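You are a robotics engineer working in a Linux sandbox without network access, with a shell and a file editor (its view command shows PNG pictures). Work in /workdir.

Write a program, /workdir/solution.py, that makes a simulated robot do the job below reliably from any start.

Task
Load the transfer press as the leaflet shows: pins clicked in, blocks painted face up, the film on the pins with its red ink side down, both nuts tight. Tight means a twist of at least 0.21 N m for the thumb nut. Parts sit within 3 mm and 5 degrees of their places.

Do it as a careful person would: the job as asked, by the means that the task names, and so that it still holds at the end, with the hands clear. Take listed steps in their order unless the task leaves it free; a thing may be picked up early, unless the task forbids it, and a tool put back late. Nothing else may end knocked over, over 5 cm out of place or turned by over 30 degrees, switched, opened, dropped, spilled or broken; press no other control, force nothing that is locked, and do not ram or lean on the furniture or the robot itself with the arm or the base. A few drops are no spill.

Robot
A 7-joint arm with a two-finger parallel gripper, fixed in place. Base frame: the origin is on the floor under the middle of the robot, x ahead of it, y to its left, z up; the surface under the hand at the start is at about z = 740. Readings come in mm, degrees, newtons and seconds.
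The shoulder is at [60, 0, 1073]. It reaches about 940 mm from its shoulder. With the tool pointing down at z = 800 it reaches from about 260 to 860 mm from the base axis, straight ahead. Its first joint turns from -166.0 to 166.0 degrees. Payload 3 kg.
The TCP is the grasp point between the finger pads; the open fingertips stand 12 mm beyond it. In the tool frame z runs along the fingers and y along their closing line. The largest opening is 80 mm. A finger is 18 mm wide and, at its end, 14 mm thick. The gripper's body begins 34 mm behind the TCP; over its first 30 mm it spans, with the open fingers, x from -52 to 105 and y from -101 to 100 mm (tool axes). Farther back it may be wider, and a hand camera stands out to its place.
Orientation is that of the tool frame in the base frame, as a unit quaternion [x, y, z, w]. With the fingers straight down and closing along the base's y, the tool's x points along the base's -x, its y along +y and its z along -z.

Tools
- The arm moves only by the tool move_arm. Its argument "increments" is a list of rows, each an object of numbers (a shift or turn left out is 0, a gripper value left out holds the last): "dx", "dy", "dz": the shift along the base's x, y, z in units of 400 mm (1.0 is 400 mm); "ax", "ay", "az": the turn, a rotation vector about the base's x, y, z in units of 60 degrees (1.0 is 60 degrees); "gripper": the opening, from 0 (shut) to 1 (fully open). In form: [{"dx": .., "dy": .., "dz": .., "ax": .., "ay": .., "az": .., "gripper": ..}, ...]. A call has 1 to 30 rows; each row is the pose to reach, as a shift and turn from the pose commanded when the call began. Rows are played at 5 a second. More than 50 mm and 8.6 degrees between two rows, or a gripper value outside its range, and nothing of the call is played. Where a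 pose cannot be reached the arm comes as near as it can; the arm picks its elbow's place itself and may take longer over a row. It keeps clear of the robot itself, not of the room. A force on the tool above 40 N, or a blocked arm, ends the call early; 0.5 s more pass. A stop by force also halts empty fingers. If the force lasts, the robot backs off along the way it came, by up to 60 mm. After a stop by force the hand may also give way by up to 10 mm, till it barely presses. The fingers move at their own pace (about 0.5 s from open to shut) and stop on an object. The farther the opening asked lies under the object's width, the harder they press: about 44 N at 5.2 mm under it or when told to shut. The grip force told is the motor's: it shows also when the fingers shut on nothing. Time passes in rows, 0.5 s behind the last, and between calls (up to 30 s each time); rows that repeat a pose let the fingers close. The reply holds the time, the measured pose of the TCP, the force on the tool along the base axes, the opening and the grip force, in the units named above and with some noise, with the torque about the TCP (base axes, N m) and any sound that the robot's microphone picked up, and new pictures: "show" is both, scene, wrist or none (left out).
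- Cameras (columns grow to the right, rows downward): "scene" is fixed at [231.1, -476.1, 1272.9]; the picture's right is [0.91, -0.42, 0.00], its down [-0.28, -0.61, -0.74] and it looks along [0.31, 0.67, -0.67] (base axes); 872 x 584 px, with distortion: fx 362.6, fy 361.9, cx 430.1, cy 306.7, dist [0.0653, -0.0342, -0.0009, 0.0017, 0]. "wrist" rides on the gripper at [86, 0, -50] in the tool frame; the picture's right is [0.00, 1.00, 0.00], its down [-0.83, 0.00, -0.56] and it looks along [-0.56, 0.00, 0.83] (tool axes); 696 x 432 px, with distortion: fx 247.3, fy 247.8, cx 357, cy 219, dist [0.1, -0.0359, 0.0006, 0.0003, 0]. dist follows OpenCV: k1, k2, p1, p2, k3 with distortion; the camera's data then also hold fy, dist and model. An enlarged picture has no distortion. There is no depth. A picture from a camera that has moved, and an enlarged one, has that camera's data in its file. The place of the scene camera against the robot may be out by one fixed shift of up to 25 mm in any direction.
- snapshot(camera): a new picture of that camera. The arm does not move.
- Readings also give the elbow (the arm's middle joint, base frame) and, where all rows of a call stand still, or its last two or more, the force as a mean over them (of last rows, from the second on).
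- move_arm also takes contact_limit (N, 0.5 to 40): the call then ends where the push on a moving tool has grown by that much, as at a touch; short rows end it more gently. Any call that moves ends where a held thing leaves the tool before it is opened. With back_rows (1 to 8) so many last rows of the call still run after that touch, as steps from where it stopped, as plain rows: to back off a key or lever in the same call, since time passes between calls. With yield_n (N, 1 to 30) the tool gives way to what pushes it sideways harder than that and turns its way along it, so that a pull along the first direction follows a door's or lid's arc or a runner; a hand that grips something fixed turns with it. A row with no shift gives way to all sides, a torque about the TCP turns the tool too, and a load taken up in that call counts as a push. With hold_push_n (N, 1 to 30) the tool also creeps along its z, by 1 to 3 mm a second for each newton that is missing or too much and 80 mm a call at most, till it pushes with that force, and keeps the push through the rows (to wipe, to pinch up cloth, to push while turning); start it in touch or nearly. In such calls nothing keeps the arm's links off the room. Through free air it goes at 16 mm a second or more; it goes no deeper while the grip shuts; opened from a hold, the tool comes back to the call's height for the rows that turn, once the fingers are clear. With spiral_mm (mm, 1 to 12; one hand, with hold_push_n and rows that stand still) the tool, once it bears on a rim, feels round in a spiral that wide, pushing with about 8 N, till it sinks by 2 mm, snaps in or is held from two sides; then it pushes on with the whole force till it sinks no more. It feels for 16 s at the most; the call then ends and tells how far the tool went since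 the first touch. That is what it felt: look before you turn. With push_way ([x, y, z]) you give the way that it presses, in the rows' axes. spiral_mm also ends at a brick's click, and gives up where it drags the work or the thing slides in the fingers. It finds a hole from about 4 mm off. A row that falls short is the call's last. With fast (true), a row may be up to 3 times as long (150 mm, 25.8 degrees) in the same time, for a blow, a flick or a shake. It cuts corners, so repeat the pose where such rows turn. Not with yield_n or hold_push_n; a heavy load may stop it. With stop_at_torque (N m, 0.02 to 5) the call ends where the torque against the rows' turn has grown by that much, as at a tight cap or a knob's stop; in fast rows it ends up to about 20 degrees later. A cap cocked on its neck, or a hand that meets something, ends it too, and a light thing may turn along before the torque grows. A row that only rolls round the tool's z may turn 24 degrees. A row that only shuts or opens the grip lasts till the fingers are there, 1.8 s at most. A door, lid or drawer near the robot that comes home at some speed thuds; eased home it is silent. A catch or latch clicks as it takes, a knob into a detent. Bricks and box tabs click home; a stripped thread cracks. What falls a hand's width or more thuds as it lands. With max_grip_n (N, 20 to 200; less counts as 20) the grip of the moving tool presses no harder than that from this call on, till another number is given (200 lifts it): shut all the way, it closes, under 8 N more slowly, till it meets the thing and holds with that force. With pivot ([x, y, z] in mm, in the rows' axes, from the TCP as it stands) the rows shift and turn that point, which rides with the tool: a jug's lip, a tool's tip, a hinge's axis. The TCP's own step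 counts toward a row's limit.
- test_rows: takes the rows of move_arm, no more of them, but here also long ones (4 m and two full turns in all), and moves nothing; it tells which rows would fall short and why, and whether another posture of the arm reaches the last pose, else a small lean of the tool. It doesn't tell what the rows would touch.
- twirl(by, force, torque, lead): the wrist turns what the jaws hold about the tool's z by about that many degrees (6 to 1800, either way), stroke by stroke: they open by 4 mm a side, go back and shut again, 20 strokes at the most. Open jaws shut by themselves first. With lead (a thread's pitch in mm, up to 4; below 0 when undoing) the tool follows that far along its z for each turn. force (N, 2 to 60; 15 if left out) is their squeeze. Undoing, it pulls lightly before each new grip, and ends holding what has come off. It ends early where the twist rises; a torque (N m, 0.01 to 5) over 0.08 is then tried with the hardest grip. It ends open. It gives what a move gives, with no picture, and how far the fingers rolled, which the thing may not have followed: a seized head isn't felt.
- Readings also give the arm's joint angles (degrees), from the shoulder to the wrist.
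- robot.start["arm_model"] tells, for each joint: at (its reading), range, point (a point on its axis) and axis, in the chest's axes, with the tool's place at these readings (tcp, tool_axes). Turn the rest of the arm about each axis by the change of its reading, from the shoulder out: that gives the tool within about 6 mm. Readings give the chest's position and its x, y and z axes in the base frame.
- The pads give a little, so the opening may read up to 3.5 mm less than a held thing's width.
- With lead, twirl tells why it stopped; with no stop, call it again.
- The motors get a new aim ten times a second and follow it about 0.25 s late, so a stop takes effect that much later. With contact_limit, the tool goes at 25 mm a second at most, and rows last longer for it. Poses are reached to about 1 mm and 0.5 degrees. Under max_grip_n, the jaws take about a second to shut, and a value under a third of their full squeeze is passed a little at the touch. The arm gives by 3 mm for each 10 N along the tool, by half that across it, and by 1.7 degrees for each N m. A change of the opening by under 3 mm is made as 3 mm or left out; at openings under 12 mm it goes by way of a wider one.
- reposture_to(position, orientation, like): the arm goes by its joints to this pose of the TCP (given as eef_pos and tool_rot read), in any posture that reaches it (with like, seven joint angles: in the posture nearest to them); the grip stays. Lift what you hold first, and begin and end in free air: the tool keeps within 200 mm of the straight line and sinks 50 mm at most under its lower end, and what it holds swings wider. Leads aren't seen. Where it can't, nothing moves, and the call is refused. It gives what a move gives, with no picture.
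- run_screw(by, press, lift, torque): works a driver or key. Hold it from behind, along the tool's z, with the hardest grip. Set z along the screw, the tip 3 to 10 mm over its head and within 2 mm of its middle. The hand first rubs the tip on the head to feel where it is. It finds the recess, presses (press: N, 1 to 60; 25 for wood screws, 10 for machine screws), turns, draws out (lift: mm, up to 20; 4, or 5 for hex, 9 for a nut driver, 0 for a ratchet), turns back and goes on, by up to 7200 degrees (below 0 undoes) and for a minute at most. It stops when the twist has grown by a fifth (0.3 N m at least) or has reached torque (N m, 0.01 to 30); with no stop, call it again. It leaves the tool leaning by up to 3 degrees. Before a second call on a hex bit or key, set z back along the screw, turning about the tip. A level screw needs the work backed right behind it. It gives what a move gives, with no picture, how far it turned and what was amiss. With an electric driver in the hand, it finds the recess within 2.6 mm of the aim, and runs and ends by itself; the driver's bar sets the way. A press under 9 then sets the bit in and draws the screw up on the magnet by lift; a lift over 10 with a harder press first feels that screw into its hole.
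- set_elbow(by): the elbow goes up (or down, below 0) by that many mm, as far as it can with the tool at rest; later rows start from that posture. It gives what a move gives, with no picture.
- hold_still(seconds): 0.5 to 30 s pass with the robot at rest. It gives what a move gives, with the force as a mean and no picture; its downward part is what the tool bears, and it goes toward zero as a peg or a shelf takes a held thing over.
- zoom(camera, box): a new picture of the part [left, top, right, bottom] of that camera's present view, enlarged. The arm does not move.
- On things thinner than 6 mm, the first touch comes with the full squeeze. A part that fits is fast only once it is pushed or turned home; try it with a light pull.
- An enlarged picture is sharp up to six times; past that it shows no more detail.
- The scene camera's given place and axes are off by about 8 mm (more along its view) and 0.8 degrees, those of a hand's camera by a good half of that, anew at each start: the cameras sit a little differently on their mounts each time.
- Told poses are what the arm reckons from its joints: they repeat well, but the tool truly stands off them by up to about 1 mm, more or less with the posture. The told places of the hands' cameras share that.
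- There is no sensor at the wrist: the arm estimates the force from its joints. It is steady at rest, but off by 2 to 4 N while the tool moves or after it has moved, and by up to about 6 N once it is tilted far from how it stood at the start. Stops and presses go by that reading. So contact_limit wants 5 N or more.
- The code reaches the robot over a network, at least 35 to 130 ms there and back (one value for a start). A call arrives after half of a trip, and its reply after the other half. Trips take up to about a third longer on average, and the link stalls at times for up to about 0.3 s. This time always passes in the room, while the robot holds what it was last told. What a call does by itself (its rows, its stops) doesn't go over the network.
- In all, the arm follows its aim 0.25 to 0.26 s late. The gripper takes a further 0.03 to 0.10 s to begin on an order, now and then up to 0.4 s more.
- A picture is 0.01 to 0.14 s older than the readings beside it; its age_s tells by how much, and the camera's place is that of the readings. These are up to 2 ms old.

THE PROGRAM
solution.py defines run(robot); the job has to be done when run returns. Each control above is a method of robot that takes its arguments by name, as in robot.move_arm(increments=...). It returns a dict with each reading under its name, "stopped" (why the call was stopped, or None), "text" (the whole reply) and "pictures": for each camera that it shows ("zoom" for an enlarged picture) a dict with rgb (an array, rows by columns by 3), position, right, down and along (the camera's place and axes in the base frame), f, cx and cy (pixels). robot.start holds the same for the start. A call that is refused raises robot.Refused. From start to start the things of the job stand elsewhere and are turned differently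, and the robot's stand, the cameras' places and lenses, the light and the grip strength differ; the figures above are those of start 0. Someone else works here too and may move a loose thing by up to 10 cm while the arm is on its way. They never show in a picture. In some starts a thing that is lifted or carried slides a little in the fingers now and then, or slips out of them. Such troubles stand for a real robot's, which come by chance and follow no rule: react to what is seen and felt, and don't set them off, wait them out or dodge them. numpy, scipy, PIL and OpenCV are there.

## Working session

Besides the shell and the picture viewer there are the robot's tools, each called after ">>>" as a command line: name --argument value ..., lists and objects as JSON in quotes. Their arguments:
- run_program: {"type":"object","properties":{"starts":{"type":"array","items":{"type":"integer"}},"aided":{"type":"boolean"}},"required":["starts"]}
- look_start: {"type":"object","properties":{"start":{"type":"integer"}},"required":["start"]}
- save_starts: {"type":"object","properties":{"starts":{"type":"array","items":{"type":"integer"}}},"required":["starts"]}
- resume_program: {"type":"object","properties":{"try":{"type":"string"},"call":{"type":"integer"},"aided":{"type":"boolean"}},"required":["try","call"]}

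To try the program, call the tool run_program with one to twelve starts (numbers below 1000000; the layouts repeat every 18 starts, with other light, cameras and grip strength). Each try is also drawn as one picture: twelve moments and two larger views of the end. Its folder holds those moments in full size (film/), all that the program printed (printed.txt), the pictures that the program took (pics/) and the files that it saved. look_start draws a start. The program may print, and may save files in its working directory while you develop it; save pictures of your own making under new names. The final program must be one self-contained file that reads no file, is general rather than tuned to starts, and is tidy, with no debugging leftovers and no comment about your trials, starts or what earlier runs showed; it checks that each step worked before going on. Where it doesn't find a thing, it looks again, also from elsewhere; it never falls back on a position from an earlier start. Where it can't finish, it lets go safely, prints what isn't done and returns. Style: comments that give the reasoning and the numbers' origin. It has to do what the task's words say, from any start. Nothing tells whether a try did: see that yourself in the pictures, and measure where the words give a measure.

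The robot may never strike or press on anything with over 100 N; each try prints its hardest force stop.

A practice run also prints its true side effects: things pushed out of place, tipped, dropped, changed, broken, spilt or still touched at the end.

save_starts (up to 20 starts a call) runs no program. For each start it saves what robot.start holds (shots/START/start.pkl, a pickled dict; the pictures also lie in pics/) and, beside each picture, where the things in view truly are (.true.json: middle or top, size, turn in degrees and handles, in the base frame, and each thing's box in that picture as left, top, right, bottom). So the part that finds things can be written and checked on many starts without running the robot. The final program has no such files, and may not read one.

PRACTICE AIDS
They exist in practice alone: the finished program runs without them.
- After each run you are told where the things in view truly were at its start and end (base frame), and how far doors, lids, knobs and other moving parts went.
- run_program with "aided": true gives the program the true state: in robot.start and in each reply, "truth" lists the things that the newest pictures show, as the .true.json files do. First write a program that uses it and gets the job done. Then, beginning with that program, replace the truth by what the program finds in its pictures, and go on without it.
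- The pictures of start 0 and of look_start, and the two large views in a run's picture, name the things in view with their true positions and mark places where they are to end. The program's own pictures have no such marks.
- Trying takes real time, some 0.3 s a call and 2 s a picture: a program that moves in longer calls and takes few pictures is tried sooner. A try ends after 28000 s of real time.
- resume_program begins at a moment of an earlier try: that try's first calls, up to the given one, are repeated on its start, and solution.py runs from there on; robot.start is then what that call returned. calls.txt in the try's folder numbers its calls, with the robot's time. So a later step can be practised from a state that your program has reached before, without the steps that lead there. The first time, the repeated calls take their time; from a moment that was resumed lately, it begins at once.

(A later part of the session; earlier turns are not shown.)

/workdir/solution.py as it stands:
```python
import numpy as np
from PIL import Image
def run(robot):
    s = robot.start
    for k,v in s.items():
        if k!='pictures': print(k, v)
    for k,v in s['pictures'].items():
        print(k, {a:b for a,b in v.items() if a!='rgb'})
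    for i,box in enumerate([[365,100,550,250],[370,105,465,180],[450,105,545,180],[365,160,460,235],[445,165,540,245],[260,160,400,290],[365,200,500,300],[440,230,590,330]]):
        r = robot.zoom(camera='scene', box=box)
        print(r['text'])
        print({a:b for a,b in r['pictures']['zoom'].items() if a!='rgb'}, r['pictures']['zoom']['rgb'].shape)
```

```bash
cd /workdir; cat > /tmp/t.py <<'EOF'
import json,pickle,numpy as np
for s in range(18):
    d=pickle.load(open(f'shots/{s}/start.pkl','rb'))
    t=json.load(open(f'shots/{s}/pics/000_scene.true.json'))['things']
    t2=json.load(open(f'shots/{s}/pics/000_wrist.true.json'))['things']
    for x in t2:
        if not any(x['centre']==y['centre'] for y in t): t.append(x)
    Ps=[x for x in t if x['name']=='transfer press']
    print(s,d['eef_pos'],d['tool_rot'],'cam',d['pictures']['scene']['position'], list(d['pictures']))
    if not Ps:
        print([ (x['name'],x['centre']) for x in t]); continue
    P=Ps[0]
    print(' press',P['centre'],P['yaw'],P['size'])
    a=np.radians(P['yaw']);R=np.array([[np.cos(a),np.sin(a)],[-np.sin(a),np.cos(a)]])
    for x in sorted(t,key=lambda x:x['name']):
        if x is P: continue
        print('    ',x['name'][:11].ljust(14),np.round(R@(np.array(x['centre'][:2])-P['centre'][:2])).astype(int),int(x['centre'][2]),int((x['yaw']-P['yaw']+180)%360-180),x['tilt'],end=';')
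    print()
EOF
python3 /tmp/t.py | sed 's/  */ /g'
python3 - <<'EOF'
from PIL import Image
for k in range(2):
    W=Image.new('RGB',(3*654,3*438))
    for i in range(9):
        W.paste(Image.open(f'/workdir/shots/{k*9+i}/pics/000_scene.png').resize((654,438)),((i%3)*654,(i//3)*438))
    W.save(f'/tmp/sc{k}.png')
EOF
```

```text
0 [380.1, 329.4, 1001.0] [0.0, 1.0, 0.0, 0.0] cam [ 231.1 -476.1 1272.9] ['scene', 'wrist']
 press [569.0, 257.0, 789.0] -45.0 [270.0, 118.0, 98.0]
 blue painti [ 124 -137] 749 -86 0; film holder [-279 16] 756 3 0; fittings bo [-250 -110] 748 1 0; leaflet [ -1 168] 873 0 0; mounted fil [-279 18] 823 3 92; press plate [313 -47] 761 95 0; pressure co [-201 -127] 761 178 0; pressure co [-289 -203] 745 -20 0; register pi [-356 -94] 747 -104 90; register pi [-370 -155] 747 -86 90; thumb nut [-175 -188] 748 -121 0; thumb nut [ -37 -107] 748 -17 0; white paint [ 12 -144] 749 -4 0; yellow pain [213 -47] 749 171 0;
1 [140.3, 540.9, 1063.3] [0.0, 1.0, 0.001, 0.0] cam [ 396.4 628.4 1428.7] ['scene', 'wrist']
 press [320.0, 584.0, 789.0] 0.0 [270.0, 118.0, 98.0]
 blue painti [ -98 -179] 749 -3 0; film holder [-272 16] 756 0 0; fittings bo [-247 -106] 748 0 0; leaflet [ 0 168] 873 0 0; mounted fil [-272 19] 823 0 92; press plate [302 81] 761 74 0; pressure co [-304 -121] 761 -140 0; pressure co [-258 -146] 761 163 0; register pi [-368 -166] 747 15 90; register pi [-383 -95] 747 -124 90; thumb nut [-148 -101] 748 -68 0; thumb nut [ -26 -158] 748 154 0; white paint [ 182 -157] 749 -14 0; yellow pain [ 77 -124] 749 -5 0;
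2 [341.6, 344.7, 1069.4] [0.0, 1.0, 0.001, -0.001] cam [ 395.5 484.2 1271.5] ['scene', 'wrist']
[('white painting block', [596.0, 114.0, 749.0]), ('yellow painting block', [633.0, 17.0, 749.0]), ('blue painting block', [529.0, 183.0, 749.0]), ('pressure collar', [542.0, 98.0, 752.0]), ('pressure collar', [370.0, 330.0, 761.0]), ('mounted film', [499.0, 413.0, 823.0]), ('press platen', [919.0, 62.0, 761.0]), ('register pin', [513.0, 250.0, 747.0]), ('thumb nut', [276.0, 373.0, 748.0]), ('register pin', [455.0, 197.0, 747.0]), ('thumb nut', [534.0, 496.0, 748.0]), ('fittings board', [415.0, 331.0, 748.0]), ('film holder', [497.0, 411.0, 756.0])]
3 [354.9, 376.2, 1039.2] [-0.001, 1.0, 0.001, 0.001] cam [ 233.4 -474.1 1436.6] ['scene', 'wrist']
 press [604.0, 222.0, 789.0] -45.0 [270.0, 118.0, 98.0]
 blue painti [ -74 -123] 749 -10 0; film holder [-272 16] 756 0 0; fittings bo [-250 -111] 748 0 0; leaflet [ -1 168] 873 0 0; mounted fil [-272 18] 823 0 92; press plate [309 73] 761 82 0; pressure co [-278 -37] 745 -161 180; pressure co [-386 -109] 745 9 0; register pi [-258 -185] 747 156 90; register pi [-153 -104] 747 -111 90; thumb nut [-139 -171] 748 -167 0; thumb nut [ 6 -161] 752 -58 40; white paint [ 40 -121] 749 -15 0; yellow pain [ 179 -142] 749 -145 0;
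4 [357.5, 128.3, 1050.6] [0.0, 1.0, -0.001, 0.0] cam [ 63.2 624.3 1282.3] ['scene', 'wrist']
[('white painting block', [613.0, 166.0, 749.0]), ('yellow painting block', [678.0, 132.0, 749.0]), ('blue painting block', [566.0, 212.0, 749.0]), ('pressure collar', [492.0, 354.0, 761.0]), ('pressure collar', [528.0, 274.0, 745.0]), ('mounted film', [531.0, 463.0, 823.0]), ('press platen', [921.0, 43.0, 761.0]), ('register pin', [348.0, 427.0, 747.0]), ('thumb nut', [410.0, 478.0, 748.0]), ('register pin', [614.0, 565.0, 747.0]), ('thumb nut', [494.0, 214.0, 748.0]), ('fittings board', [455.0, 356.0, 748.0])]
5 [428.7, -179.5, 1026.2] [0.0, 1.0, -0.001, 0.0] cam [ 76.2 -626.4 1292.7] ['scene', 'wrist']
[('white painting block', [547.0, 82.0, 749.0]), ('yellow painting block', [612.0, -24.0, 749.0]), ('blue painting block', [478.0, 150.0, 749.0]), ('pressure collar', [380.0, 348.0, 761.0]), ('pressure collar', [331.0, 385.0, 761.0]), ('mounted film', [434.0, 417.0, 823.0]), ('press platen', [825.0, 20.0, 761.0]), ('register pin', [231.0, 369.0, 747.0]), ('thumb nut', [596.0, 78.0, 748.0]), ('register pin', [425.0, 219.0, 747.0]), ('thumb nut', [266.0, 427.0, 748.0])]
6 [418.6, 290.4, 1078.0] [-0.002, 1.0, 0.0, 0.0] cam [ 399.7 485.5 1270.7] ['scene', 'wrist']
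 press [675.0, 293.0, 789.0] -45.0 [270.0, 118.0, 98.0]
 blue painti [ -37 -144] 749 -3 0; film holder [-272 15] 756 0 0; fittings bo [-258 -101] 748 -1 0; mounted fil [-272 18] 823 0 92; press plate [309 -32] 761 71 0; pressure co [-280 -202] 745 67 0; pressure co [-197 -67] 761 135 0; register pi [-284 133] 747 -71 90; register pi [-375 -202] 747 13 90; thumb nut [-328 -79] 764 -169 0; thumb nut [ 11 -173] 752 38 38; white paint [ 47 -147] 749 0 0; yellow pain [ 177 -132] 749 175 0;
7 [26.1, 527.1, 1014.5] [-0.001, 1.0, 0.0, -0.001] cam [ 217.7 632.3 1433.4] ['scene', 'wrist']
[('white painting block', [585.0, 255.0, 749.0]), ('yellow painting block', [490.0, 298.0, 749.0]), ('blue painting block', [421.0, 433.0, 749.0]), ('pressure collar', [471.0, 727.0, 745.0]), ('pressure collar', [283.0, 562.0, 761.0]), ('mounted film', [392.0, 662.0, 823.0]), ('press platen', [794.0, 292.0, 761.0]), ('thumb nut', [545.0, 347.0, 748.0]), ('register pin', [475.0, 387.0, 747.0]), ('thumb nut', [172.0, 600.0, 748.0]), ('fittings board', [310.0, 547.0, 748.0])]
8 [-15.8, 410.4, 1037.6] [0.0, 1.0, 0.0, 0.0] cam [ 51. 635.1 1264.5] ['scene', 'wrist']
[('white painting block', [318.0, 384.0, 749.0]), ('yellow painting block', [482.0, 396.0, 749.0]), ('blue painting block', [222.0, 377.0, 749.0]), ('pressure collar', [-44.0, 443.0, 745.0]), ('pressure collar', [181.0, 403.0, 745.0]), ('mounted film', [48.0, 553.0, 823.0]), ('press platen', [626.0, 637.0, 761.0]), ('register pin', [190.0, 449.0, 747.0]), ('thumb nut', [59.0, 377.0, 764.0]), ('register pin', [51.0, 324.0, 747.0]), ('thumb nut', [270.0, 351.0, 748.0]), ('fittings board', [70.0, 423.0, 748.0]), ('film holder', [48.0, 550.0, 756.0])]
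9 [150.7, 494.0, 1054.7] [0.0, 1.0, 0.0, 0.0] cam [ 397. 636.3 1270.4] ['scene', 'wrist']
 press [427.0, 470.0, 789.0] -45.0 [270.0, 118.0, 98.0]
 blue painti [ -62 -144] 749 5 0; film holder [-274 10] 756 3 0; fittings bo [-250 -111] 748 0 0; mounted fil [-274 13] 823 3 92; press plate [302 -21] 761 80 0; pressure co [-156 -172] 752 -86 90; pressure co [-264 -194] 745 -55 0; register pi [-312 -185] 747 -15 90; register pi [-369 -127] 747 132 90; thumb nut [-308 88] 748 43 0; thumb nut [ -98 -178] 748 -130 0; white paint [ 26 -121] 749 -7 0; yellow pain [ 133 -116] 749 112 0;
10 [472.3, 54.8, 1069.8] [-0.001, 1.0, 0.0, 0.001] cam [ 62.6 624.8 1281.4] ['scene', 'wrist']
 press [604.0, 293.0, 789.0] -45.0 [270.0, 118.0, 98.0]
 blue painti [-108 -125] 749 96 0; mounted fil [-265 11] 823 5 92; press plate [310 -25] 761 88 0; pressure co [-349 -69] 745 -146 0; pressure co [-303 99] 745 167 0; register pi [ 29 -194] 747 120 90; register pi [ -91 -199] 747 19 90; thumb nut [-229 -182] 752 70 35; thumb nut [ 62 -116] 748 -126 0; white paint [ 4 -129] 749 -6 0; yellow pain [ 149 -118] 749 -62 0;
11 [316.1, 374.7, 1008.9] [0.0, 1.0, 0.0, 0.0] cam [ 390.1 -481.1 1428.3] ['scene', 'wrist']
 press [568.0, 187.0, 789.0] -45.0 [270.0, 118.0, 98.0]
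 blue painti [ -66 -139] 749 -1 0; film holder [-271 9] 756 1 0; fittings bo [-266 -113] 748 2 0; leaflet [ 1 168] 873 0 0; mounted fil [-272 11] 823 1 92; press plate [298 -72] 761 -88 0; pressure co [-84 -90] 745 77 0; pressure co [-124 -185] 745 96 0; register pi [ 8 -153] 747 166 90; register pi [-148 -94] 747 -165 90; thumb nut [-363 -103] 748 160 0; thumb nut [ 131 -162] 748 -111 0; white paint [ 83 -134] 749 2 0; yellow pain [ 175 -170] 749 153 0;
12 [226.8, 354.8, 1008.6] [0.0, 1.0, 0.0, 0.0] cam [ 236.6 632.7 1277.8] ['scene', 'wrist']
[('white painting block', [464.0, 75.0, 749.0]), ('yellow painting block', [542.0, 14.0, 749.0]), ('blue painting block', [403.0, 177.0, 749.0]), ('pressure collar', [254.0, 226.0, 745.0]), ('pressure collar', [323.0, 291.0, 761.0]), ('mounted film', [387.0, 378.0, 823.0]), ('press platen', [808.0, -5.0, 761.0]), ('register pin', [511.0, 508.0, 747.0]), ('thumb nut', [396.0, 69.0, 748.0]), ('register pin', [417.0, 497.0, 747.0]), ('thumb nut', [238.0, 342.0, 752.0]), ('fittings board', [313.0, 285.0, 748.0]), ('film holder', [386.0, 376.0, 756.0])]
13 [14.6, 410.9, 1048.5] [0.0, 1.0, 0.0, 0.0] cam [ 221.7 651. 1427.6] ['scene', 'wrist']
[('white painting block', [325.0, 503.0, 749.0]), ('yellow painting block', [431.0, 508.0, 749.0]), ('blue painting block', [250.0, 500.0, 749.0]), ('pressure collar', [186.0, 518.0, 745.0]), ('pressure collar', [87.0, 437.0, 745.0]), ('mounted film', [62.0, 653.0, 823.0]), ('press platen', [643.0, 631.0, 761.0]), ('register pin', [53.0, 449.0, 747.0]), ('thumb nut', [26.0, 741.0, 748.0]), ('register pin', [-42.0, 493.0, 747.0]), ('thumb nut', [198.0, 469.0, 748.0]), ('fittings board', [70.0, 523.0, 748.0]), ('film holder', [62.0, 650.0, 756.0])]
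14 [233.3, 341.0, 1058.2] [0.001, 1.0, 0.0, 0.0] cam [ 52.4 636.6 1270.2] ['scene', 'wrist']
[('white painting block', [338.0, 600.0, 749.0]), ('yellow painting block', [480.0, 604.0, 749.0]), ('blue painting block', [217.0, 559.0, 749.0]), ('pressure collar', [200.0, 640.0, 745.0]), ('pressure collar', [130.0, 557.0, 745.0]), ('mounted film', [48.0, 753.0, 823.0]), ('press platen', [616.0, 682.0, 761.0]), ('register pin', [-68.0, 666.0, 747.0]), ('thumb nut', [299.0, 583.0, 748.0]), ('register pin', [85.0, 535.0, 747.0]), ('thumb nut', [39.0, 664.0, 764.0])]
15 [396.8, 52.5, 1082.3] [0.0, 1.0, 0.0, 0.0] cam [ 231.4 631. 1436.3] ['scene', 'wrist']
[('white painting block', [589.0, 94.0, 749.0]), ('yellow painting block', [712.0, 203.0, 749.0]), ('blue painting block', [416.0, 259.0, 749.0]), ('pressure collar', [513.0, 213.0, 745.0]), ('pressure collar', [252.0, 420.0, 761.0]), ('mounted film', [389.0, 534.0, 823.0]), ('press platen', [809.0, 135.0, 761.0]), ('register pin', [470.0, 313.0, 747.0]), ('thumb nut', [211.0, 458.0, 764.0]), ('register pin', [350.0, 300.0, 747.0]), ('thumb nut', [466.0, 159.0, 748.0])]
16 [165.6, 385.4, 1015.8] [0.0, 1.0, 0.0, 0.0] cam [ 406.4 -467.3 1450.9] ['scene', 'wrist']
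 press [427.0, 470.0, 789.0] -45.0 [270.0, 118.0, 98.0]
 blue painti [ -37 -161] 749 24 0; film holder [-259 10] 756 2 0; fittings bo [-250 -111] 748 0 0; mounted fil [-260 12] 823 2 92; press plate [313 24] 761 74 0; pressure co [-287 -123] 761 -122 0; pressure co [-253 -199] 745 135 0; register pi [-316 -202] 747 -157 90; register pi [-118 -146] 747 73 90; thumb nut [-372 -79] 748 1 0; thumb nut [-158 -138] 752 -81 35; white paint [ 45 -125] 749 -14 0; yellow pain [ 158 -145] 749 -150 0;
17 [379.5, 391.6, 1097.0] [0.0, 1.0, 0.0, 0.0] cam [ 71.1 632.5 1281.6] ['scene', 'wrist']
 press [533.0, 222.0, 789.0] -45.0 [270.0, 118.0, 98.0]
 blue painti [ -69 -160] 749 -21 0; film holder [-269 18] 756 0 0; fittings bo [-257 -110] 748 -3 0; leaflet [ 0 168] 873 0 0; mounted fil [-269 21] 823 0 92; press plate [286 80] 761 97 0; pressure co [ -28 -119] 745 133 0; pressure co [-139 -148] 745 -65 0; register pi [-282 104] 747 -158 90; register pi [-154 -99] 747 51 90; thumb nut [-205 -107] 764 -52 0; thumb nut [-348 -69] 755 -93 90; white paint [ 178 -132] 749 -162 0; yellow pain [ 56 -142] 749 115 0;
```

View /tmp/sc0.png

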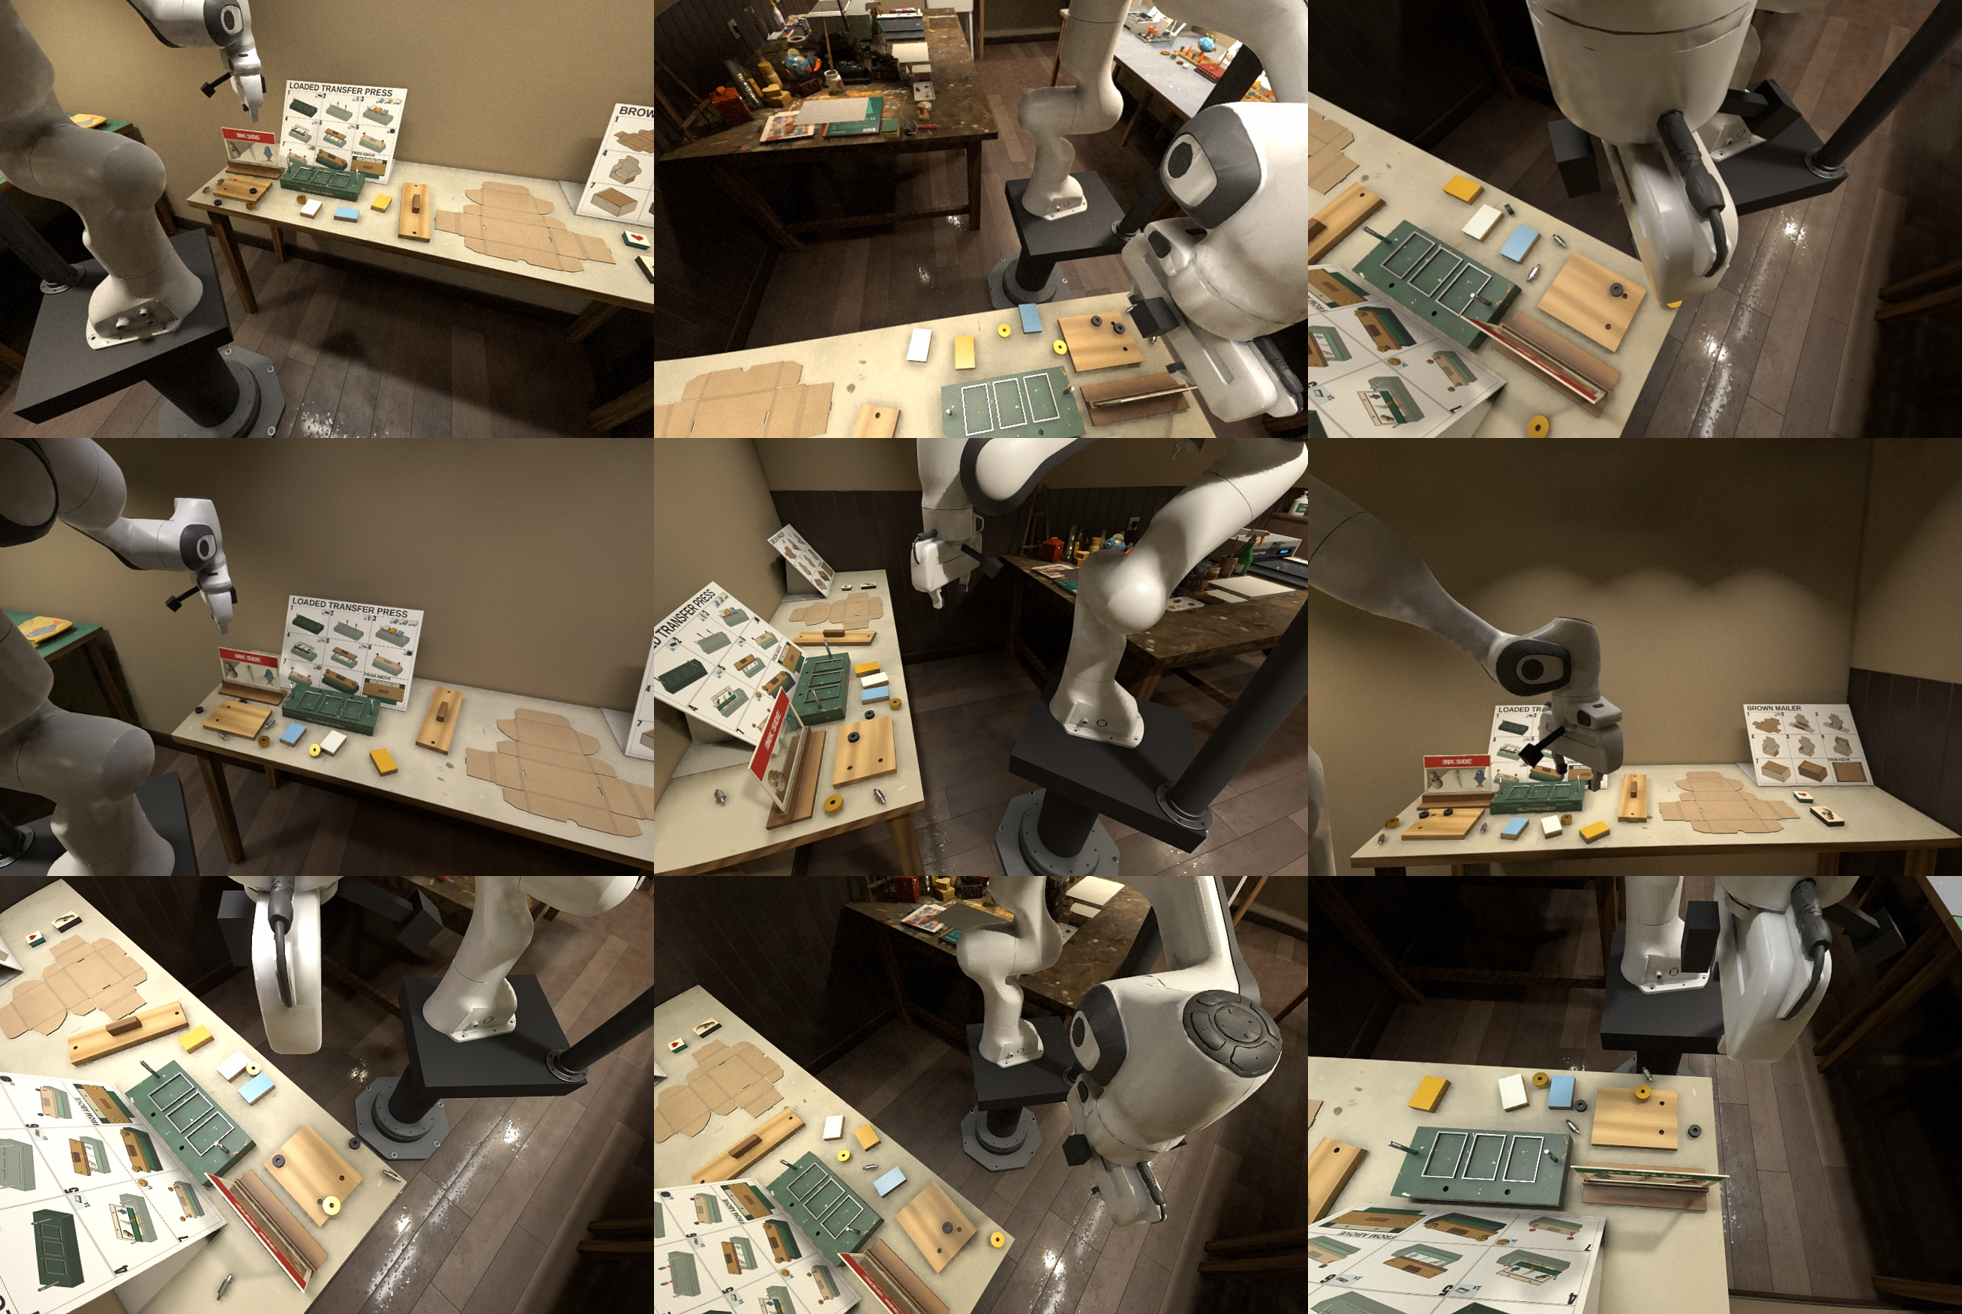

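View /tmp/sc1.png

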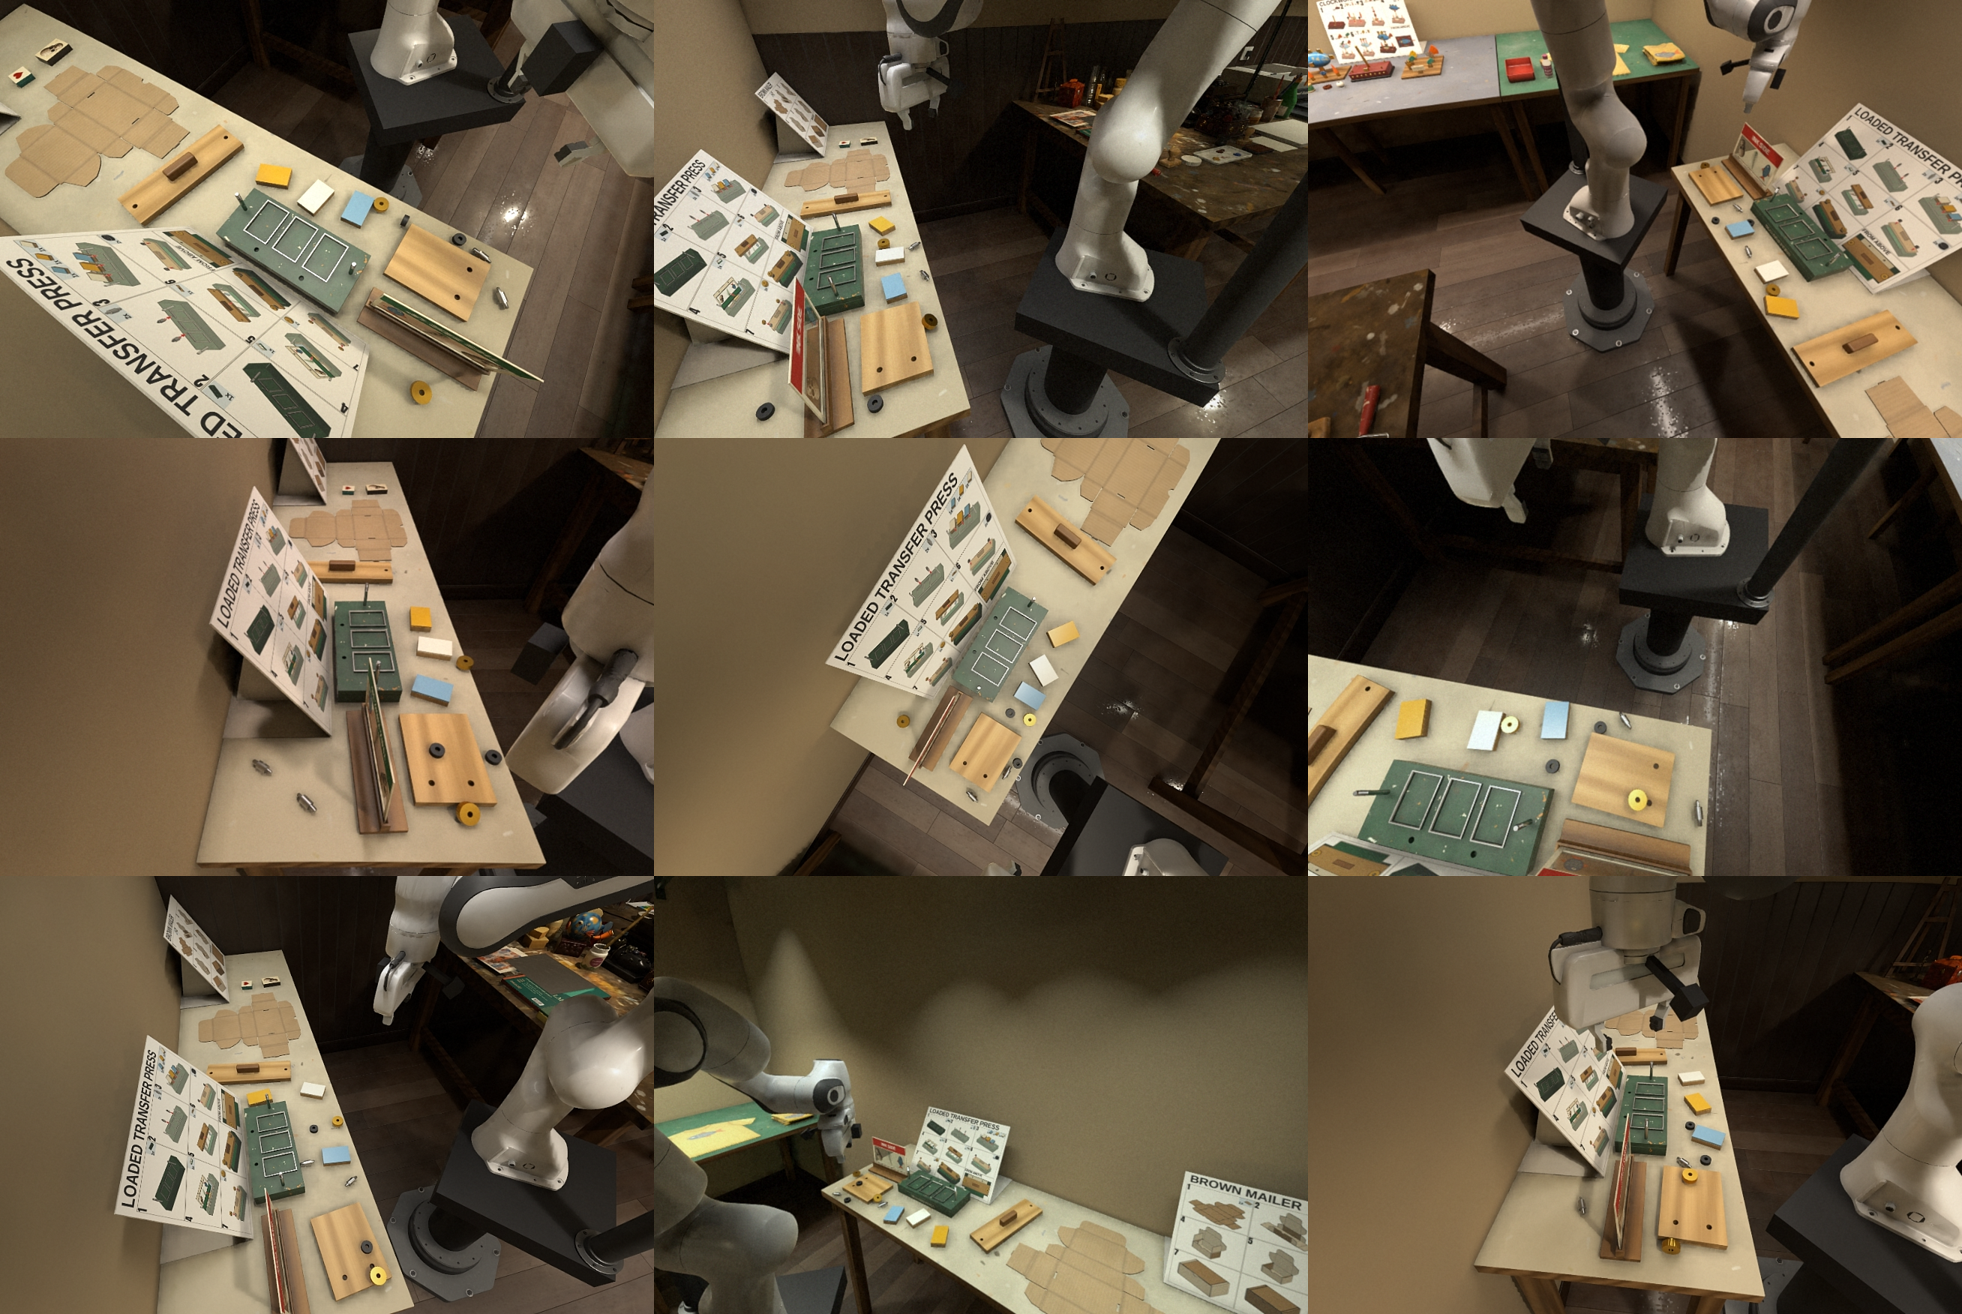

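```bash
mkdir -p /workdir/dev; cd /workdir; cat > dev/base0.py <<'EOF'
import numpy as np, pickle, cv2
from scipy.spatial.transform import Rotation as Rot
def rz(a): return Rot.from_euler('z',a,degrees=True).as_matrix()
def rx(a): return Rot.from_euler('x',a,degrees=True).as_matrix()
def ry(a): return Rot.from_euler('y',a,degrees=True).as_matrix()
DOWN=np.diag([-1.,1,-1])
class A:
    def __init__(s,robot):
        s.r=robot; s.upd(robot.start); s.cp=s.p.copy(); s.cR=s.R.copy(); s.log=[]
    def upd(s,d):
        s.d=d
        if 'eef_pos' in d:
            s.p=np.array(d['eef_pos']); s.R=Rot.from_quat(d['tool_rot']).as_matrix()
        return d
    def go(s,p=None,R=None,g=None,step=45,ang=8,hold=0,**kw):
        p=s.cp if p is None else np.array(p,float); R=s.cR if R is None else R
        while True:
            dp=p-s.cp; rv=Rot.from_matrix(R@s.cR.T).as_rotvec(degrees=True)
            n=max(1,int(np.ceil(max(np.linalg.norm(dp)/step,np.linalg.norm(rv)/ang))))
            m=min(n,30-hold)
            rows=[]
            for i in list(range(1,m+1))+[m]*hold:
                f=i/n; r=dict(zip(('dx','dy','dz','ax','ay','az'),map(float,np.r_[dp*f/400,rv*f/60])))
                if g is not None: r['gripper']=g/80
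                rows.append(r)
            d=s.upd(s.r.move_arm(increments=rows,**kw))
            s.cp=s.cp+dp*m/n; s.cR=Rot.from_rotvec(rv*m/n,degrees=True).as_matrix()@s.cR
            if d['stopped']:
                print('STOP',d['stopped']); s.cp=s.p.copy(); s.cR=s.R.copy(); return d
            if m==n: return d
    def err(s):
        return np.round(s.p-s.cp,2), np.round(Rot.from_matrix(s.R@s.cR.T).as_rotvec(degrees=True),2)
    def zoom(s,box):
        d=s.r.zoom(camera='wrist',box=box); s.log.append((s.p,s.R,d['pictures']['zoom'])); return d
    def snap(s):
        d=s.r.snapshot(camera='wrist'); s.log.append((s.p,s.R,d['pictures']['wrist'])); return d
    def aim(s,target,dist,yaw,tilt=0):
        R=rz(yaw)@ry(tilt)@DOWN
        cam=np.array(target)-R@np.array([-.5627,0,.8266])*dist
        return s.go(cam-R@np.array([86,0,-50.]),R,hold=2)
EOF
cat dev/base0.py > solution.py; cat >> solution.py <<'EOF'
def run(robot):
    a=A(robot)
    T={t['name']:t for t in robot.start['truth']}
    P=np.array(T['transfer press']['centre']); yaw=T['transfer press']['yaw']; P[2]=740
    W=lambda x,y,z: P+rz(yaw)@np.array([x,y,z])
    a.go(a.p+[0,0,60])
    print(a.d['text']); print(a.err())
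    for (tg,dist,y,t,box) in [((0,0,36),330,90,20,(228,139,486,299)),((0,0,36),330,60,10,(228,139,486,299)),((0,0,36),330,120,10,(228,139,486,299)),
        ((0,0,36),250,90,0,(198,119,516,319)),
        ((0,130,130),300,90,-20,(158,79,556,359)),
        ((-279,18,83),300,90,0,(238,139,476,299)),((-363,-125,7),260,90,20,(297,179,417,259)),((-363,-125,7),260,130,20,(297,179,417,259)),
        ((-190,-160,16),260,90,20,(297,179,417,259)),
        ((313,-47,16),330,45,20,(228,139,486,299))]:
        a.go([a.cp[0],a.cp[1],max(a.cp[2],1000)])
        a.aim(W(*tg),dist,yaw+y,t); print(a.err(),a.d['joint angles'],a.d['clock'],a.d['force'])
        d=a.snap(); print(d['text'], d.keys())
        d=a.zoom(list(box)); print(d['text'])
    pickle.dump(a.log,open('log.pkl','wb'))
EOF
```

```text
(no output)
```

>>> run_program --starts '[0]' --aided true

```text
start 0: the program ran to its end; ended at 36 s after 41 calls; force stops 0; side effects: none; picture: runs/003_start0/film.png
truly, at the start (base frame, mm): white painting block middle [476.0, 147.0, 749.0], turned -49.0 degrees; yellow painting block middle [686.0, 73.0, 749.0], turned 126.0 degrees; blue painting block middle [560.0, 72.0, 749.0], turned -131.0 degrees; pressure collar middle [337.0, 309.0, 761.0], turned 133.0 degrees; pressure collar middle [221.0, 318.0, 745.0], turned -65.0 degrees; mounted film middle [384.0, 467.0, 823.0], turned -42.0 degrees; press platen middle [757.0, 2.0, 761.0], turned 50.0 degrees; register pin middle [251.0, 442.0, 747.0], turned -149.0 degrees; thumb nut middle [312.0, 248.0, 748.0], turned -166.0 degrees; register pin middle [198.0, 409.0, 747.0], turned -131.0 degrees; thumb nut middle [467.0, 207.0, 748.0], turned -62.0 degrees; fittings board middle [314.0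, 356.0, 748.0], turned -44.0 degrees; film holder middle [383.0, 465.0, 756.0], turned -42.0 degrees; transfer press middle [569.0, 257.0, 789.0], turned -45.0 degrees; leaflet middle [687.0, 376.0, 873.0], turned -45.0 degrees
truly, at the end (base frame, mm): white painting block middle [476.0, 147.0, 749.0], turned -49.0 degrees; yellow painting block middle [686.0, 73.0, 749.0], turned 126.0 degrees; blue painting block middle [560.0, 72.0, 749.0], turned -131.0 degrees; pressure collar middle [337.0, 309.0, 761.0], turned 133.0 degrees; pressure collar middle [221.0, 318.0, 745.0], turned -65.0 degrees; mounted film middle [384.0, 467.0, 823.0], turned -42.0 degrees; press platen middle [757.0, 2.0, 761.0], turned 50.0 degrees; register pin middle [251.0, 442.0, 747.0], turned -149.0 degrees; thumb nut middle [312.0, 248.0, 748.0], turned -166.0 degrees; register pin middle [198.0, 409.0, 747.0], turned -131.0 degrees; thumb nut middle [467.0, 207.0, 748.0], turned -62.0 degrees; brown mailer left inner wall middle [807.0, -75.0, 741.0], turned to -0.0 degrees (shut 90.0, open 0.0); brown mailer left wall top middle [829.0, -97.0, 741.0], turned to -0.0 degrees (shut 90.0, open 0.0); brown mailer left outer wall middle [852.0, -120.0, 741.0], turned to -0.0 degrees (shut 90.0, open 0.0); brown mailer left back ear middle [915.0, -71.0, 741.0], turned to 0.0 degrees (shut 90.0, open 0.0); brown mailer left front ear middle [803.0, -183.0, 741.0], turned to -0.0 degrees (shut 90.0, open 0.0)
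truly, parts that move: brown mailer left inner wall turns from 90 (shut) to 0 (open) degrees: -0 at the start, -0 to -0 on the way, -0 at the end; brown mailer left wall top turns from 90 (shut) to 0 (open) degrees: -0 at the start, -0 to -0 on the way, -0 at the end; brown mailer left outer wall turns from 90 (shut) to 0 (open) degrees: -0 at the start, -0 to -0 on the way, -0 at the end; brown mailer left back ear turns from 90 (shut) to 0 (open) degrees: 0 at the start, 0 to 0 on the way, 0 at the end; brown mailer left front ear turns from 90 (shut) to 0 (open) degrees: -0 at the start, -0 to -0 on the way, -0 at the end
0.0001], [0.0, 1.0, 0.0001], [-0.0001, -0.0001, 1.0]]
(array([-0.2, -0.5,  0.1]), array([0., 0., 0.]))
(array([-0.04, -0.24,  0.06]), array([ 0.19, -0.12, -0.26])) [36.0, 15.1, -8.7, 104.1, -3.5, 79.9, -16.3] 4.3 [-1.3, 1.0, -0.1]
taken dict_keys(['stopped', 'text', 'taken', 'truth', 'pictures'])
2.75 times; it has an f, cx and cy of its own
(array([ 0.56,  0.1 , -0.6 ]), array([-0.07,  0.07,  0.13])) [36.8, 3.1, -9.4, 121.9, 2.9, 64.8, 10.7] 7.3 [-0.6, 0.6, -1.0]
taken dict_keys(['stopped', 'text', 'taken', 'truth', 'pictures'])
2.75 times; it has an f, cx and cy of its own
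(array([ 0.5 ,  0.26, -0.5 ]), array([-0.17, -0.16, -0.07])) [32.9, 4.5, -8.7, 120.9, -8.3, 61.2, -46.3] 11.0 [-2.2, 0.9, -1.1]
taken dict_keys(['stopped', 'text', 'taken', 'truth', 'pictures'])
2.75 times; it has an f, cx and cy of its own
(array([-0.64, -0.64,  0.05]), array([ 0.  , -0.  ,  0.03])) [33.1, 6.5, -8.2, 133.0, 1.4, 40.6, -21.1] 14.0 [-1.1, 0.3, -0.1]
taken dict_keys(['stopped', 'text', 'taken', 'truth', 'pictures'])
2.21 times; it has an f, cx and cy of its own
(array([-0.22, -0.32,  0.18]), array([-0.02, -0.1 ,  0.04])) [33.4, -3.0, -7.8, 135.2, 12.7, 29.3, -29.5] 17.0 [-0.7, -0.1, -0.3]
taken dict_keys(['stopped', 'text', 'taken', 'truth', 'pictures'])
1.60 times; it has an f, cx and cy of its own
(array([ 0.01, -0.26,  0.32]), array([ 0.06,  0.15, -0.08])) [48.8, -6.9, 8.0, 134.3, 1.5, 52.5, 10.8] 20.5 [-1.0, -1.1, -1.0]
taken dict_keys(['stopped', 'text', 'taken', 'truth', 'pictures'])
2.75 times; it has an f, cx and cy of its own
(array([-0.05, -0.01,  0.01]), array([-0.03, -0.07,  0.02])) [53.0, 7.2, 13.6, 131.1, 6.3, 60.7, 17.7] 23.5 [-0.8, 0.3, 0.7]
taken dict_keys(['stopped', 'text', 'taken', 'truth', 'pictures'])
5.45 times; it has an f, cx and cy of its own
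(array([ 0.19, -0.13, -0.19]), array([ 0.02,  0.02, -0.03])) [53.8, 7.6, 17.0, 130.6, -7.9, 61.7, -9.1] 27.1 [-1.3, 0.9, -0.2]
taken dict_keys(['stopped', 'text', 'taken', 'truth', 'pictures'])
5.45 times; it has an f, cx and cy of its own
(array([-0.13, -0.43, -0.39]), array([ 0.13,  0.12, -0.02])) [40.2, -4.5, 6.3, 144.0, 1.3, 60.5, 0.5] 30.6 [-2.7, 2.1, 0.9]
taken dict_keys(['stopped', 'text', 'taken', 'truth', 'pictures'])
5.45 times; it has an f, cx and cy of its own
(array([ 0.09, -0.04,  0.06]), array([ 0.25, -0.19,  0.07])) [9.9, 43.7, -15.9, 62.9, 9.8, 94.6, -4.6] 35.4 [-1.5, 1.0, -1.1]
taken dict_keys(['stopped', 'text', 'taken', 'truth', 'pictures'])
2.75 times; it has an f, cx and cy of its own
```

```bash
cd /workdir; ls runs/003_start0 runs/003_start0/pics | tr '\n' ' '; head -20 runs/003_start0/printed.txt; head -5 runs/003_start0/calls.txt | cut -c1-300
```

```text
runs/003_start0: calls.txt film film.png log.pkl pics printed.txt solution.py  runs/003_start0/pics: 000_scene.json 000_scene.png 000_wrist.json 000_wrist.png 004_wrist.json 004_wrist.png 005_zoom.json 005_zoom.png 009_wrist.json 009_wrist.png 010_zoom.json 010_zoom.png 014_wrist.json 014_wrist.png 015_zoom.json 015_zoom.png 018_wrist.json 018_wrist.png 019_zoom.json 019_zoom.png 023_wrist.json 023_wrist.png 024_zoom.json 024_zoom.png 027_wrist.json 027_wrist.png 028_zoom.json 028_zoom.png 032_wrist.json 032_wrist.png 033_zoom.json 033_zoom.png 036_wrist.json 036_wrist.png 037_zoom.json 037_zoom.png 041_wrist.json 041_wrist.png 042_zoom.json 042_zoom.png 046_wrist.json 046_wrist.png 047_zoom.json 047_zoom.png clock: 1.0
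eef_pos: [379.9, 328.9, 1061.1]
tool_rot: [0.0, 1.0, 0.0, 0.0]
force: [-1.2, 0.5, -1.0]
ft_torque: [0.02, -0.09, -0.14]
width: 80.1
grasp_force: 0.2
joint angles: [45.2, -14.6, 0.6, 136.2, 0.1, 58.3, 45.7]
elbow: [60.0, 0.9, 1399.9]
joints allow a turn about the tool's z of: [80.0, -260.0]
chest position: [-0.0, 0.1, 1072.9]
chest axes: [[1.0, 0.0, 0.0001], [0.0, 1.0, 0.0001], [-0.0001, -0.0001, 1.0]]
(array([-0.2, -0.5,  0.1]), array([0., 0., 0.]))
(array([-0.04, -0.24,  0.06]), array([ 0.19, -0.12, -0.26])) [36.0, 15.1, -8.7, 104.1, -3.5, 79.9, -16.3] 4.3 [-1.3, 1.0, -0.1]
taken dict_keys(['stopped', 'text', 'taken', 'truth', 'pictures'])
2.75 times; it has an f, cx and cy of its own
(array([ 0.56,  0.1 , -0.6 ]), array([-0.07,  0.07,  0.13])) [36.8, 3.1, -9.4, 121.9, 2.9, 64.8, 10.7] 7.3 [-0.6, 0.6, -1.0]
taken dict_keys(['stopped', 'text', 'taken', 'truth', 'pictures'])
2.75 times; it has an f, cx and cy of its own
(array([ 0.5 ,  0.26, -0.5 ]), array([-0.17, -0.16, -0.07])) [32.9, 4.5, -8.7, 120.9, -8.3, 61.2, -46.3] 11.0 [-2.2, 0.9, -1.1]
1 1.0 s move_arm
2 1.8 s move_arm
3 4.3 s move_arm
4 4.4 s snapshot
5 4.6 s zoom
```

View /workdir/runs/003_start0/pics/019_zoom.png

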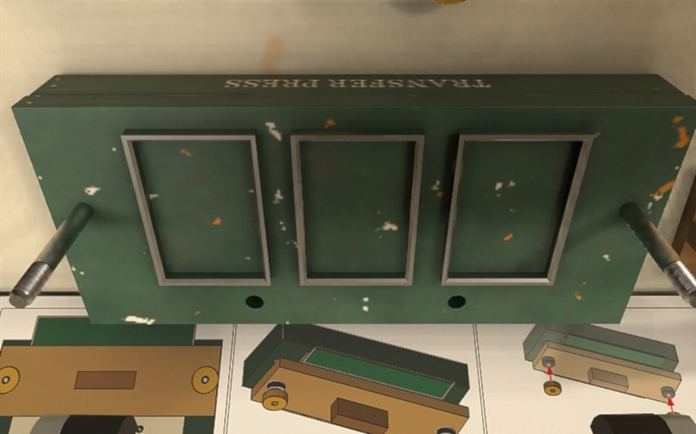

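View /workdir/runs/003_start0/pics/024_zoom.png

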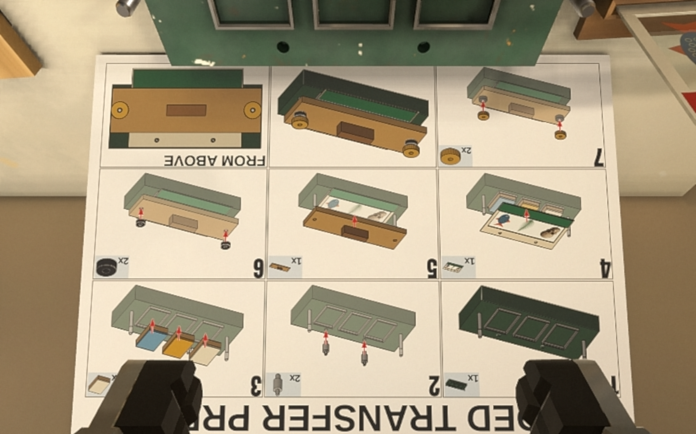

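View /workdir/runs/003_start0/pics/033_zoom.png

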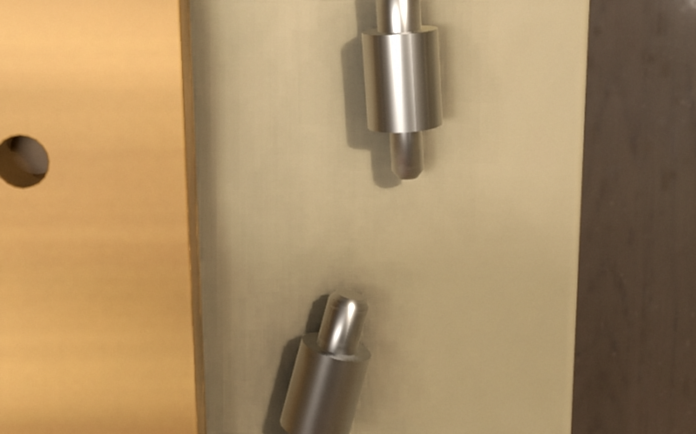

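View /workdir/runs/003_start0/pics/028_zoom.png

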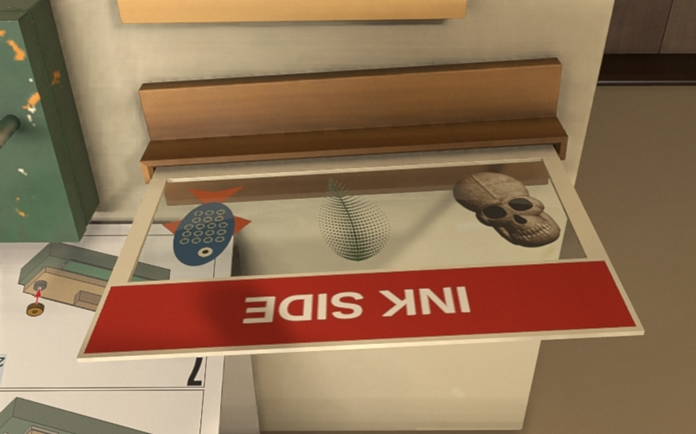

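View /workdir/runs/003_start0/pics/004_wrist.png

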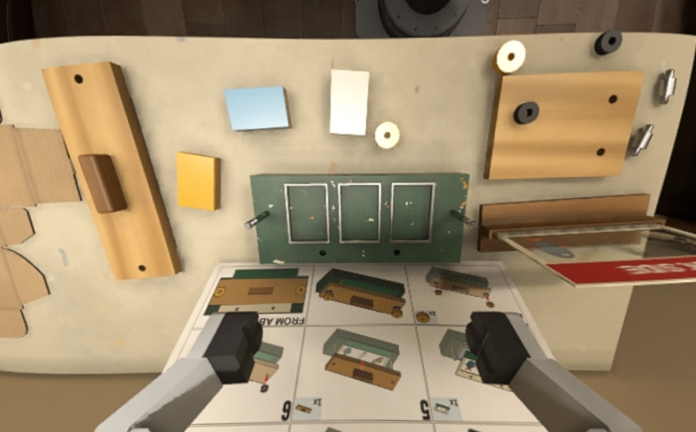

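```bash
cd /workdir; cat >> dev/base0.py <<'EOF'
    def zat(s,target,half):
        R=s.R; cam=s.p+R@np.array([86,0,-50.]); v=np.array(target)-cam
        x=v@(R@[0,1,0]); y=v@(R@[-.8266,0,-.5627]); z=v@(R@[-.5627,0,.8266])
        x/=z;y/=z; r=x*x+y*y; k=1+.1*r-.036*r*r
        u,w=357+247*x*k,219+247*y*k; h=half/z*247
        return s.zoom([int(max(0,u-h*1.6)),int(max(0,w-h)),int(min(696,u+h*1.6)),int(min(432,w+h))])
EOF
cat dev/base0.py > solution.py; cat >> solution.py <<'EOF'
def run(robot):
    a=A(robot)
    T={t['name']:t for t in robot.start['truth']}
    P=np.array(T['transfer press']['centre']); yaw=T['transfer press']['yaw']; P[2]=740
    W=lambda x,y,z: P+rz(yaw)@np.array([x,y,z])
    a.go(a.p+[0,0,60])
    a.aim(W(0,130,130),230,yaw+90,-15)
    for x,h in [(0,190),(135,190),(-135,110),(0,110),(135,40),(0,40)]:
        a.zat(W(x,72+h*.55,h*.95),42)
    a.go([a.cp[0],a.cp[1],1000])
    # low views of the press
    for tg,dist,y,t in [((115,-10,70),200,90,-20),((0,-10,36),200,90,-15),((-115,-10,70),200,70,-15),((-40,48,36),200,90,10)]:
        a.aim(W(*tg),dist,yaw+y,t); a.zat(W(*tg),45); a.snap()
    a.go([a.cp[0],a.cp[1],1000])
    for tg,dist,y,t,h in [((-356,-94,7),170,180,34,22),((-370,-155,7),170,180,34,22),((-175,-188,16),170,90,0,22),((-289,-203,10),170,90,0,22),((-279,18,20),230,90,-10,70),((-279,18,156),200,90,34,70)]:
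        a.go([a.cp[0],a.cp[1],1000])
        a.aim(W(*tg)+[0,0,100],dist,yaw+y,t); a.aim(W(*tg),dist,yaw+y,t); a.zat(W(*tg),h)
    pickle.dump(a.log,open('log.pkl','wb'))
EOF
cat > dev/mont.py <<'EOF'
import sys,glob
from PIL import Image
def mont(files,out,cols=2,w=696,rot=False):
    ims=[Image.open(f).convert('RGB') if isinstance(f,str) else Image.fromarray(f) for f in files]
    ims=[i.resize((w,int(i.height*w/i.width))) for i in ims]
    if rot: ims=[i.rotate(180) for i in ims]
    h=max(i.height for i in ims); rows=(len(ims)+cols-1)//cols
    W=Image.new('RGB',(cols*w,rows*h))
    for k,i in enumerate(ims): W.paste(i,((k%cols)*w,(k//cols)*h))
    W.save(out)
if __name__=='__main__':
    mont(sys.argv[4:],sys.argv[1],int(sys.argv[2]),abs(int(sys.argv[3])),int(sys.argv[3])<0)
EOF
```

```text
(no output)
```

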